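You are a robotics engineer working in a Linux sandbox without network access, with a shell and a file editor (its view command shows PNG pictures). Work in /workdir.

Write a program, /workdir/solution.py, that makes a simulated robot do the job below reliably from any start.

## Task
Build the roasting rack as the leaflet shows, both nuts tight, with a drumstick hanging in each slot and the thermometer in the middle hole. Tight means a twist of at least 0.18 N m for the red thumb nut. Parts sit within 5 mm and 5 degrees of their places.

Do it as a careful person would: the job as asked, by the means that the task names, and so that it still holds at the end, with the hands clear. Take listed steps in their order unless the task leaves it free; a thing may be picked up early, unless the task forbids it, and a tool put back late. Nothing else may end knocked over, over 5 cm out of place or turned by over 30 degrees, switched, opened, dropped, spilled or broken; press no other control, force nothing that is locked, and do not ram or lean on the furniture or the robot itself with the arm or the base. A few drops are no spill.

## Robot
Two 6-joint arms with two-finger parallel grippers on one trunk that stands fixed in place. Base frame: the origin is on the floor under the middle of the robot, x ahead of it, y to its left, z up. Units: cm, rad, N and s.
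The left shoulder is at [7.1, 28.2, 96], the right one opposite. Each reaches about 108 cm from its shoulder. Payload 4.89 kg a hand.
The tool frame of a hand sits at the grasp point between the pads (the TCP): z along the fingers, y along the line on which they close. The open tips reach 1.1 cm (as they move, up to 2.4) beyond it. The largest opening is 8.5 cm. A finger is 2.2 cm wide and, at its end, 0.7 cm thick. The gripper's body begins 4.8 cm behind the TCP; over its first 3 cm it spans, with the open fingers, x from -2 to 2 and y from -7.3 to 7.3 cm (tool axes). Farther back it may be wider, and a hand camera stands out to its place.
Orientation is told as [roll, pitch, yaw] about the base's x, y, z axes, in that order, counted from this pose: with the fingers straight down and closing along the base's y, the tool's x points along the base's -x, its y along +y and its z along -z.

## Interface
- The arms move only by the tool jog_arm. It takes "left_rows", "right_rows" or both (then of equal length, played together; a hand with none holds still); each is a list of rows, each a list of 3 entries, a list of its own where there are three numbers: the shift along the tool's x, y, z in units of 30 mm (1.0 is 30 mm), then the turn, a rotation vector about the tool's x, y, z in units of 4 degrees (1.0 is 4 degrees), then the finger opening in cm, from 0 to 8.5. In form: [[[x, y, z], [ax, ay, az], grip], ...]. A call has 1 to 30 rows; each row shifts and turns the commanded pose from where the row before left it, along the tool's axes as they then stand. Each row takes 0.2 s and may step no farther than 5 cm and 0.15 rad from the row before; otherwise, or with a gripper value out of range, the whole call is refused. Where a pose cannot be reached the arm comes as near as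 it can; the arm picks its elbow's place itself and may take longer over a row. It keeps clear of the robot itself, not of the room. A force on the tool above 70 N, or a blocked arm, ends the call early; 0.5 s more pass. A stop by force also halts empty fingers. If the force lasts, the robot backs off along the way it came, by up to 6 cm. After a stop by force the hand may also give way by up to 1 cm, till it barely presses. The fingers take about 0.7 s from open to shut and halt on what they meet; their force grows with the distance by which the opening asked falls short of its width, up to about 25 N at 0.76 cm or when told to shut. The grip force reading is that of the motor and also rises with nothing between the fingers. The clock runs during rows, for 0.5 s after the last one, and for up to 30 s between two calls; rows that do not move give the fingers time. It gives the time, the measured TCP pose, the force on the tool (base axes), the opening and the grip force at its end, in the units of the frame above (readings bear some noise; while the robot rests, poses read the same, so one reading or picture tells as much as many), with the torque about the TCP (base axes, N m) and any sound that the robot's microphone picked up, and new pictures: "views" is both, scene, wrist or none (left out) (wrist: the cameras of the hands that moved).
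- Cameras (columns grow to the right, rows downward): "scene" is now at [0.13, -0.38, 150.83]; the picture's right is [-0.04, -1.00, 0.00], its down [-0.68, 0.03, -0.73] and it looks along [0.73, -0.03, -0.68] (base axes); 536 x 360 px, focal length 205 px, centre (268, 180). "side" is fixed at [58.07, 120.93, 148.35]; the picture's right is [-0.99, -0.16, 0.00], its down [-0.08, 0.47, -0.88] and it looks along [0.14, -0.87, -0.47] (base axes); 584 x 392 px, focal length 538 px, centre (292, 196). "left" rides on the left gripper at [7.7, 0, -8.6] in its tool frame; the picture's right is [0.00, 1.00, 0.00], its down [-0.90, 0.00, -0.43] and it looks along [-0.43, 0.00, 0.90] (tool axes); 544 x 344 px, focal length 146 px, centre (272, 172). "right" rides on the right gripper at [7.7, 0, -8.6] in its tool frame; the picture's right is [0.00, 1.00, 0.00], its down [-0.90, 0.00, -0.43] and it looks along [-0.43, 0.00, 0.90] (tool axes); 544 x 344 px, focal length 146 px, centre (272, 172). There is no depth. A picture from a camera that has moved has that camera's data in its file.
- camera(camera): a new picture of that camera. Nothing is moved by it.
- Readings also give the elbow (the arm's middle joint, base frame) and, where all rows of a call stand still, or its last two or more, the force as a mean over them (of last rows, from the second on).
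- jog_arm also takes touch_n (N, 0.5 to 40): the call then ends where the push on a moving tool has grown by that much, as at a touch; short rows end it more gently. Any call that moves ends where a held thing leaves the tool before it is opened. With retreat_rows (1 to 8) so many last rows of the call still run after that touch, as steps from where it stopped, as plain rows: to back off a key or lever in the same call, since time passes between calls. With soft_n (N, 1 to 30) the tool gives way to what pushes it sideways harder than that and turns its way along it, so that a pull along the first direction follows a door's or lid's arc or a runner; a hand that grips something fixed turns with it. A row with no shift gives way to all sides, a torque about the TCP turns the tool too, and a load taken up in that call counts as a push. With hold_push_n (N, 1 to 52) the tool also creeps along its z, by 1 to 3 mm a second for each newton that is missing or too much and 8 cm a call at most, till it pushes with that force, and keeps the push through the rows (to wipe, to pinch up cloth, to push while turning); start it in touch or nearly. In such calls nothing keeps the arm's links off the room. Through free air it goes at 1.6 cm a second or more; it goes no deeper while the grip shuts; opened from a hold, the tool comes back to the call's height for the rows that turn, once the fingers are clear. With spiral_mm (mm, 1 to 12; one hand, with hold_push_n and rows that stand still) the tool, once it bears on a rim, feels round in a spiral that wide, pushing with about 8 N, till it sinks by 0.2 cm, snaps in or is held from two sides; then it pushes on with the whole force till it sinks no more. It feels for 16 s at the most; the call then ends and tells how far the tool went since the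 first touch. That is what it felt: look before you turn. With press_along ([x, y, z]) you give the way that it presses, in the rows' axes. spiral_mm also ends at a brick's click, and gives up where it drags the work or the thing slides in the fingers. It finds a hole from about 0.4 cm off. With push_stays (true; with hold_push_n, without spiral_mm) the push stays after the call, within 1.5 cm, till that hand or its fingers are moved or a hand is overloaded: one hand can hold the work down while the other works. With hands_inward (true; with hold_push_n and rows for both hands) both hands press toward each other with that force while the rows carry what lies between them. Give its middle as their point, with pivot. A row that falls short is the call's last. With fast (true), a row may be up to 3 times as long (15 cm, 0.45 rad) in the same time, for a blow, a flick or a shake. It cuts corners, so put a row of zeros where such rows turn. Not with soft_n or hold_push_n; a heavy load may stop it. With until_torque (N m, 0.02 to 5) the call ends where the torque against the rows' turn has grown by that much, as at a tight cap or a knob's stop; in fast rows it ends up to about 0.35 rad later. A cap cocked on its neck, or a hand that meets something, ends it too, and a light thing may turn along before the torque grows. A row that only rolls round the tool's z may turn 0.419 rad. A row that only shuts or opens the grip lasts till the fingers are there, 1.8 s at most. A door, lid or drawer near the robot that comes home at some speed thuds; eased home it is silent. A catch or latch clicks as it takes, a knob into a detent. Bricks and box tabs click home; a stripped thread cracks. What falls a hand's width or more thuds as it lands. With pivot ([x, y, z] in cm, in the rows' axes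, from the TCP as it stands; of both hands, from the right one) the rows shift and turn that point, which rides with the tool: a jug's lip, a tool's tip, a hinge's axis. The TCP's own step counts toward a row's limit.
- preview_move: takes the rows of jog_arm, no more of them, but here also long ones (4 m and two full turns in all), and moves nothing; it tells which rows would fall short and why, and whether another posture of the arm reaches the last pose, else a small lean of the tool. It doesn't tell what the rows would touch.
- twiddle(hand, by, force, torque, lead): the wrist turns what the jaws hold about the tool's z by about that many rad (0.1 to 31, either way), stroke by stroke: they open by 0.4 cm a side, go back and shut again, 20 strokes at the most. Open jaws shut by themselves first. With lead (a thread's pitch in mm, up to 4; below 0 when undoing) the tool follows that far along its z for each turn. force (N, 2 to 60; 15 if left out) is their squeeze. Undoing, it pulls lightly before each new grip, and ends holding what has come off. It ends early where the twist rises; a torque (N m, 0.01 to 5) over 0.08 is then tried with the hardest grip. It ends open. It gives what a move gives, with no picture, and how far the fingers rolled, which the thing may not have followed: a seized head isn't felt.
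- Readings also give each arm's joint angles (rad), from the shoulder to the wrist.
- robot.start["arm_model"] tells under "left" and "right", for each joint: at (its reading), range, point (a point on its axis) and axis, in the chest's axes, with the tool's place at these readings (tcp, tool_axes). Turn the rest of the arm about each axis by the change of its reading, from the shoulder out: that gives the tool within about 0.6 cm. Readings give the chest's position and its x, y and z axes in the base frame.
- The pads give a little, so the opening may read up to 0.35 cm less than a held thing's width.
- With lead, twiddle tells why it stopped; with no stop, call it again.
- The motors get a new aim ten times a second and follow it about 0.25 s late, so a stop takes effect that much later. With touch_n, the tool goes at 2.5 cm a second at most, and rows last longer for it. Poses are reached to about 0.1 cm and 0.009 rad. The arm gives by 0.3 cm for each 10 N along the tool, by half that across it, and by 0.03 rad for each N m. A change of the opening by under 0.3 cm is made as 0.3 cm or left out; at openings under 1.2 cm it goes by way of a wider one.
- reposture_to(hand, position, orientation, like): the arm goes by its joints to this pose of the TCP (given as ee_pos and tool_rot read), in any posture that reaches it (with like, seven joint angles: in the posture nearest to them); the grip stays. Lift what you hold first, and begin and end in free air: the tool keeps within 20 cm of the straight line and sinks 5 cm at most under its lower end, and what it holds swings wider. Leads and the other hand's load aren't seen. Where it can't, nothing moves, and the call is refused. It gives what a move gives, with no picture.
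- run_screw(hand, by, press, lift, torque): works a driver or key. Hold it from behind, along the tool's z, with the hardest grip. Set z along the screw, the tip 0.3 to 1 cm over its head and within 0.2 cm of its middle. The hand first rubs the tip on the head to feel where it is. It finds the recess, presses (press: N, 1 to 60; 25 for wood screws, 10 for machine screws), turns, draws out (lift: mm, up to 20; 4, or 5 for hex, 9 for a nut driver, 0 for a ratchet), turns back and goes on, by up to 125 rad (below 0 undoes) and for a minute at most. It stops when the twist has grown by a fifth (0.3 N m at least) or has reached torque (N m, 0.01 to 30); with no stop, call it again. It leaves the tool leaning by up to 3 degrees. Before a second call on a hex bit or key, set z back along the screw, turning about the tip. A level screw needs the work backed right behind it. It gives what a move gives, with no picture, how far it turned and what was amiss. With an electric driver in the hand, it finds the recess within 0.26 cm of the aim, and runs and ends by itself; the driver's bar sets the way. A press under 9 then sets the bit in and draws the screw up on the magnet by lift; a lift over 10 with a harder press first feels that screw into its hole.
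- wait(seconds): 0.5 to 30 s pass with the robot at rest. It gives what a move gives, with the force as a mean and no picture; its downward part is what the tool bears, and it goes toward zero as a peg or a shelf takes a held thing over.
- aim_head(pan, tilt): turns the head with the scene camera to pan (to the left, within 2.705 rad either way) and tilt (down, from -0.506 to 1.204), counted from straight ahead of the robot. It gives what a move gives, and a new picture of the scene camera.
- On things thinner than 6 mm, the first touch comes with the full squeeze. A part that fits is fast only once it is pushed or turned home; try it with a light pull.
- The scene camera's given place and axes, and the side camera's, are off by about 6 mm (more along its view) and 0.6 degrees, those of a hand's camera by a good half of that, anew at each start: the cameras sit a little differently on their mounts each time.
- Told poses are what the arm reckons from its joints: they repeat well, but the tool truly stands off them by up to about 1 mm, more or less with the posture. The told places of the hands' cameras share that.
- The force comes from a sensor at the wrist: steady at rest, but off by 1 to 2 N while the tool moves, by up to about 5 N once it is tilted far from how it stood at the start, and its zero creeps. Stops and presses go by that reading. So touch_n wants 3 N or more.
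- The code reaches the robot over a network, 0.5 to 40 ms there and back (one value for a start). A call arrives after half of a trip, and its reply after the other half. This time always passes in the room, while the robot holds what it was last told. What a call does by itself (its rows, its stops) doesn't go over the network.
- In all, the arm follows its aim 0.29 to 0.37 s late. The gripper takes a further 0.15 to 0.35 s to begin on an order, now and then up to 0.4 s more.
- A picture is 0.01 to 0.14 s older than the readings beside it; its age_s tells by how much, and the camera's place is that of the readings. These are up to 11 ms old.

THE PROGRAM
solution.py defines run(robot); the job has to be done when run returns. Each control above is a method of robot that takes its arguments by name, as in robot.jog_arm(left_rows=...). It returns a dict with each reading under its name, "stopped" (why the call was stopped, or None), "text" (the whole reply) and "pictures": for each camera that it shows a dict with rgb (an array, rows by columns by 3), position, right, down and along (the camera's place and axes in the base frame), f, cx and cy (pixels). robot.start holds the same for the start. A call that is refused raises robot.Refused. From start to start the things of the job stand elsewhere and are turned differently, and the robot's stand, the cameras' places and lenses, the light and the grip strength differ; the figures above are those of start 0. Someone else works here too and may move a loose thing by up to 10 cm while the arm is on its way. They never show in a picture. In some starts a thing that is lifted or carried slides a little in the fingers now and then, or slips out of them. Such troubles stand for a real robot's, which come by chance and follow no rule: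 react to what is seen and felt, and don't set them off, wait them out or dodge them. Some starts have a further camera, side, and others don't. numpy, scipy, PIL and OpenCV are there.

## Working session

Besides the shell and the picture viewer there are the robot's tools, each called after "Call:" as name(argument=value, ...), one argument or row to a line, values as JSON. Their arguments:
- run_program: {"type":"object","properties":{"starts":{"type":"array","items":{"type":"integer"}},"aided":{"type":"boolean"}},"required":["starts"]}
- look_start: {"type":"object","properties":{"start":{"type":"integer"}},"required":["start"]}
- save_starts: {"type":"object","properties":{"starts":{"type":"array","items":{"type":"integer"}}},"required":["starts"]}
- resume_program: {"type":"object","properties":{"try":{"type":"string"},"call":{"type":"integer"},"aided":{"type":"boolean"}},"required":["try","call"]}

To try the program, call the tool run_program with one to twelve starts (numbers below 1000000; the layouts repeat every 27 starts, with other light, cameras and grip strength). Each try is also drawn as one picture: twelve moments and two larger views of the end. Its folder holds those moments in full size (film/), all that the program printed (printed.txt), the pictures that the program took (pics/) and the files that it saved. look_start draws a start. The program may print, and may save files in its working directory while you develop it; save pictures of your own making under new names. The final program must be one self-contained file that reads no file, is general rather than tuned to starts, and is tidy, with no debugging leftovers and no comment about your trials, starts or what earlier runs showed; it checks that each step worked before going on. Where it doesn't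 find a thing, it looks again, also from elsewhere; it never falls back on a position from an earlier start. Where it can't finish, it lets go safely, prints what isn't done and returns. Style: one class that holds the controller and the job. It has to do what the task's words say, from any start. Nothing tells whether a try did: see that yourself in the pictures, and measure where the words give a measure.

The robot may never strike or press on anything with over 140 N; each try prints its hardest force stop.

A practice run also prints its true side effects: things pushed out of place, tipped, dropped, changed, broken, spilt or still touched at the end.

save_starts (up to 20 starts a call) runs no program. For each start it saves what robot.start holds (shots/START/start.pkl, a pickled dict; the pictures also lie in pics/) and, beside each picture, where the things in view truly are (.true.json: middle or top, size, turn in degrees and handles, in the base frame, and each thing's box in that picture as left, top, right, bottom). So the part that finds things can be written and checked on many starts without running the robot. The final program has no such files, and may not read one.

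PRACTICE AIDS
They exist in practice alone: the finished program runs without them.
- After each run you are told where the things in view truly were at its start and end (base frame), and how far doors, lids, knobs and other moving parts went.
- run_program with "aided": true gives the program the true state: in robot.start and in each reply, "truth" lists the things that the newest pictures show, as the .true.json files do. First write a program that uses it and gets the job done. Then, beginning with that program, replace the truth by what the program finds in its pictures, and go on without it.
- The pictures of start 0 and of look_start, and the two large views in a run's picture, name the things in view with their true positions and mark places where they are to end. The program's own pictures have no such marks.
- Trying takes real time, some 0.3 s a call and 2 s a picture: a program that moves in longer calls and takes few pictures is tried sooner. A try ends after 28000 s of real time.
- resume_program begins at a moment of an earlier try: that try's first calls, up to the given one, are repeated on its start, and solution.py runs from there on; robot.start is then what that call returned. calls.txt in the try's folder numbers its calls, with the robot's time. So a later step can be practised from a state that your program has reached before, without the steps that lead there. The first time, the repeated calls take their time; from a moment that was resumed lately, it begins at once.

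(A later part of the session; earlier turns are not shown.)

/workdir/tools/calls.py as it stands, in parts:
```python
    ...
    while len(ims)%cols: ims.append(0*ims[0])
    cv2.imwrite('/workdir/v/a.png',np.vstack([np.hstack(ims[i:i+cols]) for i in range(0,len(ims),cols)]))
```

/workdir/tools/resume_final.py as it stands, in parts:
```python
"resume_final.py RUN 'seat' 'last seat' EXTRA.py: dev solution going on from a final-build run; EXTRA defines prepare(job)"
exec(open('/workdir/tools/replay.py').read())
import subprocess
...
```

View /workdir/runs/061_start271/film.png

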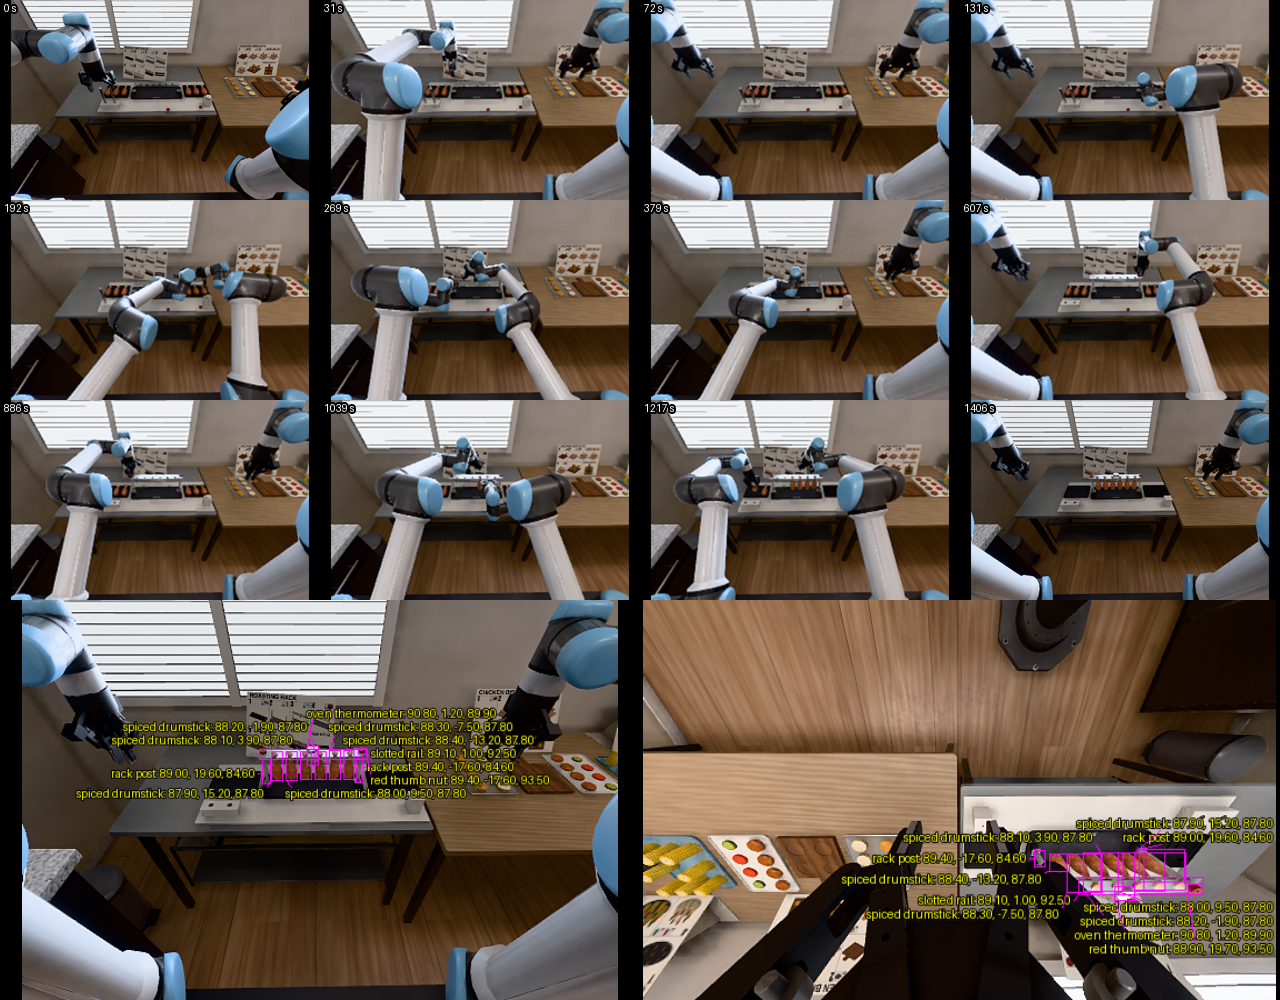

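Call:
run_program(
  starts=[279,280,282,288,289,290,292,296],
)

```text
start 279: the program ran to its end; ended at 1513 s after 702 calls; force stops 0; side effects: none; picture: runs/062_start279/film.png
truly, at the start (base frame, cm): rack post middle [70.5, 44.5, 84.6], turned -90.0 degrees; rack post middle [70.5, 37.5, 84.6], turned -90.0 degrees; slotted rail middle [97.0, 6.0, 77.0], turned -90.0 degrees; spiced drumstick middle [87.0, 46.0, 77.9], turned -90.0 degrees; spiced drumstick middle [87.0, 39.4, 77.9], turned -90.0 degrees; spiced drumstick middle [87.0, 32.8, 77.9], turned -90.0 degrees; spiced drumstick middle [87.0, -20.8, 77.9], turned -90.0 degrees; spiced drumstick middle [87.0, -27.4, 77.9], turned -90.0 degrees; spiced drumstick middle [87.0, -34.0, 77.9], turned -90.0 degrees; oven thermometer middle [70.5, -32.5, 80.1], turned -90.0 degrees; red thumb nut middle [69.0, -5.5, 76.2], turned -76.0 degrees; red thumb nut middle [100.6, -22.6, 76.2], turned 48.0 degrees
truly, at the end (base frame, cm): rack post middle [84.1, 24.8, 84.6], turned -92.0 degrees; rack post middle [84.2, -12.4, 84.6], turned -89.0 degrees; slotted rail middle [84.0, 6.2, 92.5], turned -89.0 degrees; spiced drumstick middle [83.0, 14.6, 87.8], turned -100.0 degrees; spiced drumstick middle [83.0, 9.0, 87.8], turned -92.0 degrees; spiced drumstick middle [82.9, 20.3, 87.8], turned -69.0 degrees; spiced drumstick middle [83.2, -7.9, 87.8], turned -79.0 degrees; spiced drumstick middle [83.1, 3.3, 87.8], turned -84.0 degrees; spiced drumstick middle [83.1, -2.2, 87.8], turned -51.0 degrees; oven thermometer middle [85.8, 6.2, 89.9], turned -90.0 degrees; red thumb nut middle [84.2, -12.4, 93.5], turned -101.0 degrees; red thumb nut middle [84.1, 24.8,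 93.5], turned 26.0 degrees
Trouble with the rail: the rail slipped out of the fingers.
The rack is built.

start 280: the program ran to its end; ended at 1344 s after 628 calls; force stops 0; side effects: none; picture: runs/062_start280/film.png
truly, at the start (base frame, cm): rack post middle [70.5, 34.5, 84.6], turned -90.0 degrees; rack post middle [70.5, 27.5, 84.6], turned -90.0 degrees; slotted rail middle [97.1, -4.0, 77.0], turned -90.0 degrees; spiced drumstick middle [87.0, 36.0, 77.9], turned -90.0 degrees; spiced drumstick middle [87.0, 29.4, 77.9], turned -90.0 degrees; spiced drumstick middle [87.0, 22.8, 77.9], turned -90.0 degrees; spiced drumstick middle [87.0, -30.8, 77.9], turned -90.0 degrees; spiced drumstick middle [87.0, -37.4, 77.9], turned -90.0 degrees; spiced drumstick middle [87.0, -44.0, 77.9], turned -90.0 degrees; oven thermometer middle [70.5, -42.5, 80.1], turned -90.0 degrees; red thumb nut middle [71.6, -17.9, 76.2], turned 178.0 degrees; red thumb nut middle [72.7, -47.3, 76.2], turned 89.0 degrees; ribbed meat tray middle [87.0, -37.4, 76.3], turned -90.0 degrees
truly, at the end (base frame, cm): rack post middle [84.2, 14.7, 84.6], turned -91.0 degrees; rack post middle [84.2, -22.5, 84.6], turned -91.0 degrees; slotted rail middle [84.0, -3.9, 92.5], turned -90.0 degrees; spiced drumstick middle [82.9, 4.6, 87.8], turned -99.0 degrees; spiced drumstick middle [83.1, -1.0, 87.8], turned -75.0 degrees; spiced drumstick middle [82.9, 10.2, 87.8], turned -68.0 degrees; spiced drumstick middle [83.2, -18.1, 87.8], turned -80.0 degrees; spiced drumstick middle [83.1, -12.4, 87.8], turned -74.0 degrees; spiced drumstick middle [83.1, -6.8, 87.8], turned -63.0 degrees; oven thermometer middle [85.7, -4.0, 90.0], turned -89.0 degrees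; red thumb nut middle [84.1, 14.7, 93.5], turned 158.0 degrees; red thumb nut middle [84.1, -22.5, 93.5], turned 63.0 degrees
The rack is built.

start 282: the program ran to its end; ended at 1534 s after 733 calls; force stops 0; side effects: none; picture: runs/062_start282/film.png
truly, at the start (base frame, cm): rack post middle [70.5, 44.5, 84.6], turned -90.0 degrees; rack post middle [70.5, 37.5, 84.6], turned -90.0 degrees; slotted rail middle [97.0, 6.0, 77.0], turned -90.0 degrees; spiced drumstick middle [87.0, 46.0, 77.9], turned -90.0 degrees; spiced drumstick middle [87.0, 39.4, 77.9], turned -90.0 degrees; spiced drumstick middle [87.0, 32.8, 77.9], turned -90.0 degrees; spiced drumstick middle [87.0, -20.8, 77.9], turned -90.0 degrees; spiced drumstick middle [87.0, -27.4, 77.9], turned -90.0 degrees; spiced drumstick middle [87.0, -34.0, 77.9], turned -90.0 degrees; oven thermometer middle [70.5, -32.5, 80.1], turned -90.0 degrees; red thumb nut middle [68.5, 10.8, 76.2], turned -9.0 degrees; red thumb nut middle [65.4, -33.1, 76.2], turned 104.0 degrees; right grocery cupboard drawer middle [18.8, 88.7, 78.3], slid to 0.0 (shut 0.0, open 36.0)
truly, at the end (base frame, cm): rack post middle [84.2, 24.7, 84.6], turned -91.0 degrees; rack post middle [84.2, -12.4, 84.6], turned -92.0 degrees; slotted rail middle [84.0, 6.2, 92.5], turned -90.0 degrees; spiced drumstick middle [83.0, 9.1, 87.8], turned -99.0 degrees; spiced drumstick middle [83.0, 14.7, 87.8], turned -75.0 degrees; spiced drumstick middle [83.0, 20.5, 87.8], turned -69.0 degrees; spiced drumstick middle [83.0, -8.0, 87.8], turned -81.0 degrees; spiced drumstick middle [83.0, 3.4, 87.8], turned -87.0 degrees; spiced drumstick middle [83.1, -2.2, 87.8], turned -58.0 degrees; oven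 thermometer middle [85.7, 6.3, 90.0], turned -90.0 degrees; red thumb nut middle [84.2, 24.7, 93.5], turned -11.0 degrees; red thumb nut middle [84.1, -12.4, 93.5], turned 93.0 degrees
truly, parts that move: right grocery cupboard drawer slides from 0 (shut) to 360 (open) mm: 0 at the start, 0 to 0 on the way, 0 at the end
The rack is built.

start 288: the program ran to its end; ended at 1416 s after 651 calls; force stops 0; side effects: none; picture: runs/062_start288/film.png
truly, at the start (base frame, cm): rack post middle [70.5, 39.5, 84.6], turned -90.0 degrees; rack post middle [70.5, 32.5, 84.6], turned -90.0 degrees; slotted rail middle [97.0, 1.0, 77.0], turned -90.0 degrees; spiced drumstick middle [87.0, 41.0, 77.9], turned -90.0 degrees; spiced drumstick middle [87.0, 34.4, 77.9], turned -90.0 degrees; spiced drumstick middle [87.0, 27.8, 77.9], turned -90.0 degrees; spiced drumstick middle [87.0, -25.8, 77.9], turned -90.0 degrees; spiced drumstick middle [87.0, -32.4, 77.9], turned -90.0 degrees; spiced drumstick middle [87.0, -39.0, 77.9], turned -90.0 degrees; oven thermometer middle [70.5, -37.5, 80.1], turned -90.0 degrees; red thumb nut middle [70.9, -30.4, 76.2], turned 34.0 degrees; red thumb nut middle [63.5, -35.8, 75.2], turned -103.0 degrees
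truly, at the end (base frame, cm): rack post middle [84.2, 19.7, 84.6], turned -92.0 degrees; rack post middle [84.2, -17.5, 84.6], turned -92.0 degrees; slotted rail middle [84.0, 1.2, 92.5], turned -90.0 degrees; spiced drumstick middle [83.1, 4.0, 87.8], turned -92.0 degrees; spiced drumstick middle [83.1, 9.7, 87.8], turned -75.0 degrees; spiced drumstick middle [83.1, 15.4, 87.8], turned -68.0 degrees; spiced drumstick middle [83.1, -13.1, 87.8], turned -81.0 degrees; spiced drumstick middle [83.1, -7.3, 87.8], turned -75.0 degrees; spiced drumstick middle [83.1, -1.6, 87.8], turned -64.0 degrees; oven thermometer middle [85.7, 1.2, 89.9], turned -89.0 degrees; red thumb nut middle [84.2, -17.5, 93.5], turned 2.0 degrees; red thumb nut middle [84.2, 19.7, 93.5], turned 102.0 degrees
The rack is built.

start 289: the program ran to its end; ended at 1409 s after 704 calls; force stops 0; side effects: none; picture: runs/062_start289/film.png
truly, at the start (base frame, cm): rack post middle [75.5, 44.5, 84.6], turned -90.0 degrees; rack post middle [75.5, 37.5, 84.6], turned -90.0 degrees; slotted rail middle [102.0, 6.0, 77.0], turned -90.0 degrees; spiced drumstick middle [92.0, 46.0, 77.9], turned -90.0 degrees; spiced drumstick middle [92.0, 39.4, 77.9], turned -90.0 degrees; spiced drumstick middle [92.0, 32.8, 77.9], turned -90.0 degrees; spiced drumstick middle [92.0, -20.8, 77.9], turned -90.0 degrees; spiced drumstick middle [92.0, -27.4, 77.9], turned -90.0 degrees; spiced drumstick middle [92.0, -34.0, 77.9], turned -90.0 degrees; oven thermometer middle [75.5, -32.5, 80.1], turned -90.0 degrees; red thumb nut middle [79.4, -18.1, 76.2], turned -12.0 degrees; red thumb nut middle [70.8, -17.1, 76.2], turned 0.0 degrees
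truly, at the end (base frame, cm): rack post middle [89.2, 24.5, 84.6], turned -91.0 degrees; rack post middle [89.1, -12.6, 84.6], turned -90.0 degrees; slotted rail middle [89.0, 5.9, 92.5], turned -90.0 degrees; spiced drumstick middle [88.1, 8.8, 87.8], turned -87.0 degrees; spiced drumstick middle [88.1, 14.4, 87.8], turned -63.0 degrees; spiced drumstick middle [88.1, 20.2, 87.8], turned -64.0 degrees; spiced drumstick middle [88.1, -8.2, 87.8], turned -88.0 degrees; spiced drumstick middle [88.1, -2.6, 87.8], turned -80.0 degrees; spiced drumstick middle [88.1, 3.0, 87.8], turned -62.0 degrees; oven thermometer middle [90.9, 6.0, 90.0], turned -90.0 degrees; red thumb nut middle [89.1, -12.6, 93.5], turned -24.0 degrees; red thumb nut middle [89.1, 24.4, 93.5], turned -1.0 degrees
The rack is built.

start 290: the program ran to its end; ended at 1364 s after 662 calls; force stops 0; side effects: none; picture: runs/062_start290/film.png
truly, at the start (base frame, cm): rack post middle [70.5, 34.5, 84.6], turned -90.0 degrees; rack post middle [70.5, 27.5, 84.6], turned -90.0 degrees; slotted rail middle [97.1, -4.0, 77.0], turned -90.0 degrees; spiced drumstick middle [87.0, 36.0, 77.9], turned -90.0 degrees; spiced drumstick middle [87.0, 29.4, 77.9], turned -90.0 degrees; spiced drumstick middle [87.0, 22.8, 77.9], turned -90.0 degrees; spiced drumstick middle [87.0, -30.8, 77.9], turned -90.0 degrees; spiced drumstick middle [87.0, -37.4, 77.9], turned -90.0 degrees; spiced drumstick middle [87.0, -44.0, 77.9], turned -90.0 degrees; oven thermometer middle [70.5, -42.5, 80.1], turned -90.0 degrees; red thumb nut middle [65.0, -24.6, 76.2], turned -40.0 degrees; red thumb nut middle [100.9, -28.7, 76.2], turned 56.0 degrees; ribbed meat tray middle [87.0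, -37.4, 76.3], turned -90.0 degrees
truly, at the end (base frame, cm): rack post middle [84.2, 14.7, 84.6], turned -92.0 degrees; rack post middle [84.2, -22.5, 84.6], turned -91.0 degrees; slotted rail middle [84.1, -3.8, 92.5], turned -90.0 degrees; spiced drumstick middle [83.1, 4.8, 87.8], turned -98.0 degrees; spiced drumstick middle [83.2, -0.9, 87.8], turned -75.0 degrees; spiced drumstick middle [83.1, 10.5, 87.8], turned -69.0 degrees; spiced drumstick middle [83.2, -17.9, 87.8], turned -80.0 degrees; spiced drumstick middle [83.2, -12.3, 87.8], turned -81.0 degrees; spiced drumstick middle [83.2, -6.6, 87.8], turned -63.0 degrees; oven thermometer middle [85.8, -3.8, 89.9], turned -89.0 degrees; red thumb nut middle [84.2, -22.5, 93.5], turned -58.0 degrees; red thumb nut middle [84.2, 14.7, 93.5], turned 26.0 degrees
The rack is built.

start 292: the program ran to its end; ended at 1403 s after 657 calls; force stops 0; side effects: none; picture: runs/062_start292/film.png
truly, at the start (base frame, cm): rack post middle [70.5, 49.5, 84.6], turned -90.0 degrees; rack post middle [70.5, 42.5, 84.6], turned -90.0 degrees; slotted rail middle [97.0, 11.0, 77.0], turned -90.0 degrees; spiced drumstick middle [87.0, 51.0, 77.9], turned -90.0 degrees; spiced drumstick middle [87.0, 44.4, 77.9], turned -90.0 degrees; spiced drumstick middle [87.0, 37.8, 77.9], turned -90.0 degrees; spiced drumstick middle [87.0, -15.8, 77.9], turned -90.0 degrees; spiced drumstick middle [87.0, -22.4, 77.9], turned -90.0 degrees; spiced drumstick middle [87.0, -29.0, 77.9], turned -90.0 degrees; oven thermometer middle [70.5, -27.5, 80.1], turned -90.0 degrees; red thumb nut middle [63.2, 0.7, 75.2], turned 92.0 degrees; red thumb nut middle [73.1, -7.3, 76.2], turned 137.0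 degrees; right grocery cupboard drawer middle [18.8, 93.7, 78.3], slid to 0.0 (shut 0.0, open 36.0)
truly, at the end (base frame, cm): rack post middle [84.1, 29.7, 84.6], turned -92.0 degrees; rack post middle [84.2, -7.5, 84.6], turned -91.0 degrees; slotted rail middle [84.0, 11.2, 92.5], turned -89.0 degrees; spiced drumstick middle [83.0, 14.1, 87.8], turned -101.0 degrees; spiced drumstick middle [83.0, 19.7, 87.8], turned -70.0 degrees; spiced drumstick middle [82.9, 25.3, 87.8], turned -68.0 degrees; spiced drumstick middle [83.1, -3.2, 87.8], turned -80.0 degrees; spiced drumstick middle [83.1, 2.6, 87.8], turned -79.0 degrees; spiced drumstick middle [83.1, 8.4, 87.8], turned -66.0 degrees; oven thermometer middle [85.7, 11.4, 89.9], turned -89.0 degrees; red thumb nut middle [84.1, 29.7, 93.5], turned -81.0 degrees; red thumb nut middle [84.2, -7.5, 93.5], turned 114.0 degrees
truly, parts that move: right grocery cupboard drawer slides from 0 (shut) to 360 (open) mm: 0 at the start, 0 to 0 on the way, 0 at the end
The rack is built.

start 296: the program ran to its end; ended at 1335 s after 634 calls; force stops 0; side effects: none; picture: runs/062_start296/film.png
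truly, at the start (base frame, cm): rack post middle [75.5, 49.5, 84.6], turned -90.0 degrees; rack post middle [75.5, 42.5, 84.6], turned -90.0 degrees; slotted rail middle [102.0, 11.0, 77.0], turned -90.0 degrees; spiced drumstick middle [92.0, 51.0, 77.9], turned -90.0 degrees; spiced drumstick middle [92.0, 44.4, 77.9], turned -90.0 degrees; spiced drumstick middle [92.0, 37.8, 77.9], turned -90.0 degrees; spiced drumstick middle [92.0, -15.8, 77.9], turned -90.0 degrees; spiced drumstick middle [92.0, -22.4, 77.9], turned -90.0 degrees; spiced drumstick middle [92.0, -29.0, 77.9], turned -90.0 degrees; oven thermometer middle [75.5, -27.5, 80.1], turned -90.0 degrees; red thumb nut middle [77.5, 13.6, 76.2], turned -112.0 degrees; red thumb nut middle [72.1, 12.7, 76.2], turned 110.0 degrees
truly, at the end (base frame, cm): rack post middle [89.2, 29.6, 84.6], turned -91.0 degrees; rack post middle [89.2, -7.7, 84.6], turned -90.0 degrees; slotted rail middle [88.9, 10.9, 92.5], turned -90.0 degrees; spiced drumstick middle [87.9, 13.7, 87.8], turned -93.0 degrees; spiced drumstick middle [87.9, 19.4, 87.8], turned -70.0 degrees; spiced drumstick middle [87.9, 25.2, 87.8], turned -64.0 degrees; spiced drumstick middle [88.0, -3.2, 87.8], turned -86.0 degrees; spiced drumstick middle [88.0, 8.1, 87.8], turned -87.0 degrees; spiced drumstick middle [88.0, 2.4, 87.8], turned -63.0 degrees; oven thermometer middle [90.7, 10.9, 90.0], turned -83.0 degrees; red thumb nut middle [89.1, 29.6, 93.5], turned -141.0 degrees; red thumb nut middle [89.1, -7.7, 93.5], turned 91.0 degrees
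The rack is built.
```

```bash
cd /workdir
cmp solution.py backup/final_060.py && cmp solution.py runs/062_start296/solution.py && echo same
grep -nE "open\(|pickle|truth|imwrite|imread|np\.load|DEV" solution.py; grep -nE "^class |^import |^from |print\(" solution.py
grep -H Trouble runs/06[012]_*/printed.txt; grep -L "The rack is built" runs/06[012]_*/printed.txt
cat > /tmp/m.py <<'E'
import sys,glob,cv2,numpy as np
sys.path.insert(0,'/workdir/tools')
from calls import pics
ims=[]
for d in sorted(glob.glob('/workdir/runs/06[012]_*')):
    im=cv2.imread(sorted(glob.glob(d+'/film/*.png'))[-1]); h,w=im.shape[:2]
    c=im[int(.3*h):int(.68*h),int(.3*w):int(.7*w)]
    c=cv2.resize(c,(400,256),interpolation=cv2.INTER_CUBIC); cv2.putText(c,d[-3:],(4,20),0,.7,(0,255,255),2); ims.append(c)
cv2.imwrite('/workdir/v/a.png',np.vstack([np.hstack(ims[i:i+3]) for i in range(0,18,3)]))
E
python /tmp/m.py
```

```text
same
6:import contextlib
7:import itertools
8:from types import SimpleNamespace as Record
10:import cv2
11:import numpy as np
12:from numpy.linalg import inv, norm
13:from scipy.sparse.csgraph import dijkstra
14:from scipy.spatial.transform import Rotation
745:class RackBuilder:
1563:        print(f"Not quite home: {seat.name} hangs short of the slot's end.")
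1601:                print(f"Trouble with {seat.name}: {trouble}.")
1667:            print("The rack is built.")
1669:            print(f"Stopped, as {trouble}. Not done: {', '.join(undone + [seat.name for seat in seats])}.")
runs/061_start271/printed.txt:Trouble with the rail: the rail slipped out of the fingers.
runs/062_start279/printed.txt:Trouble with the rail: the rail slipped out of the fingers.
```

View /workdir/v/a.png

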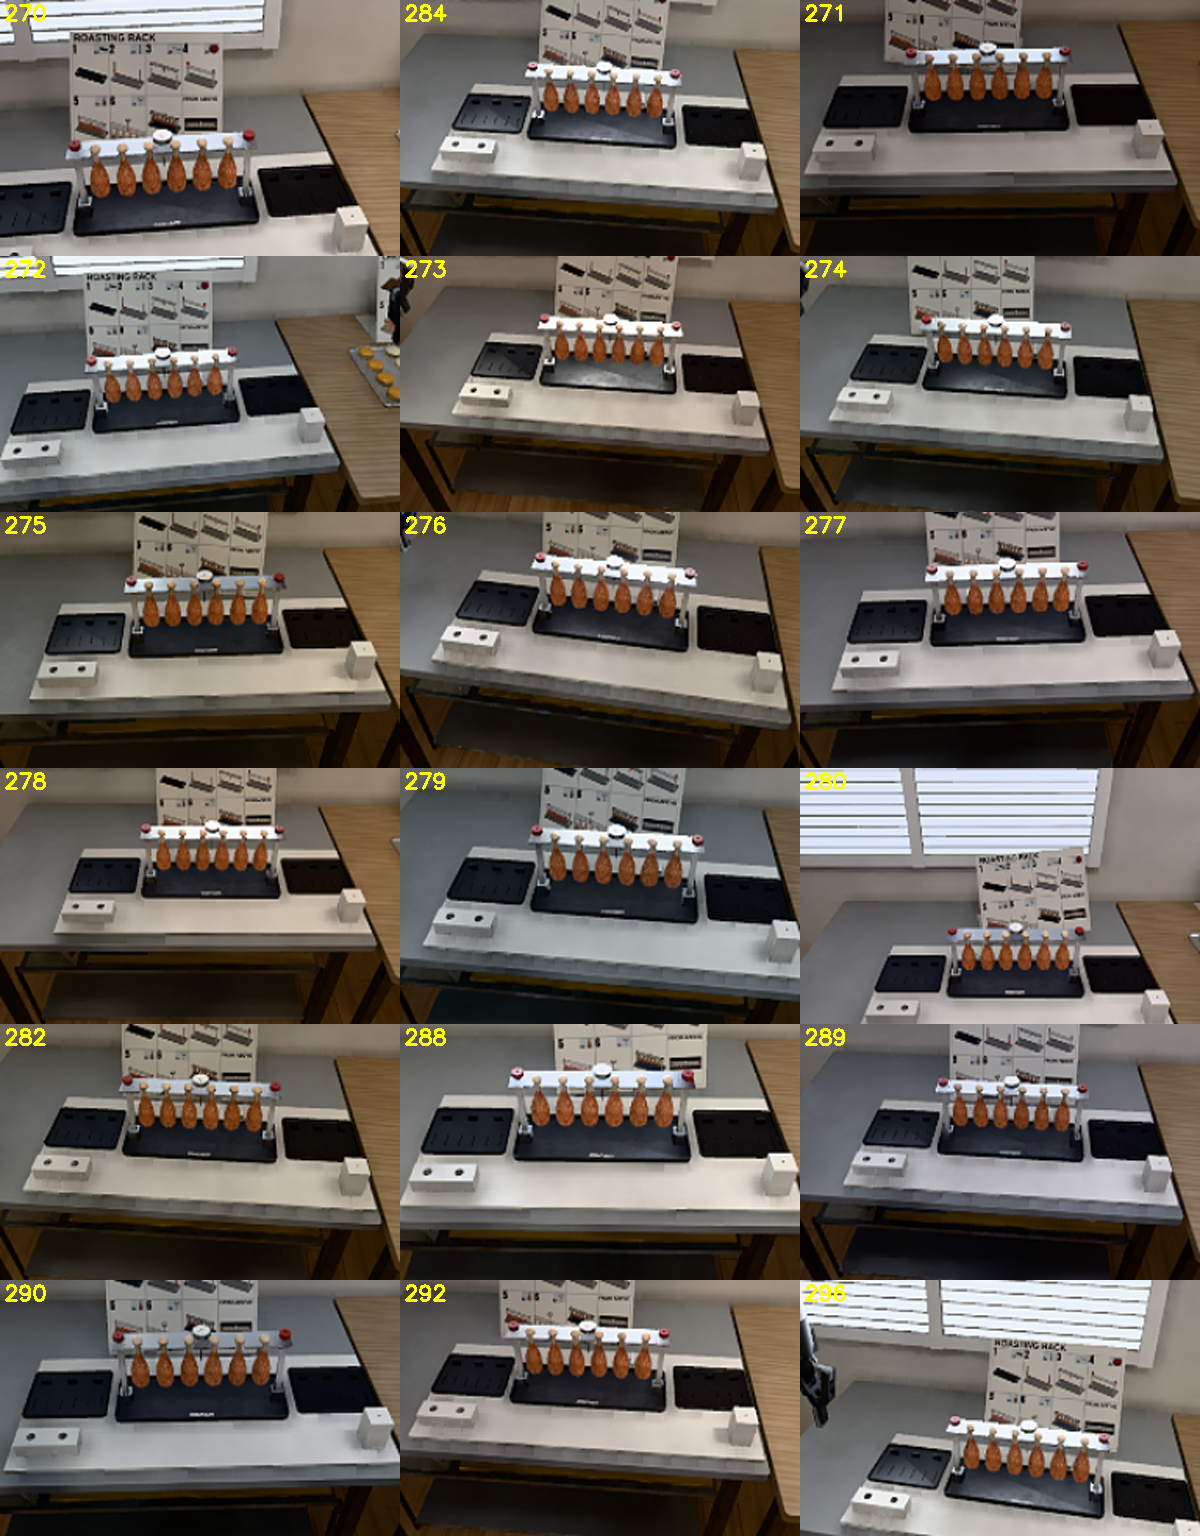

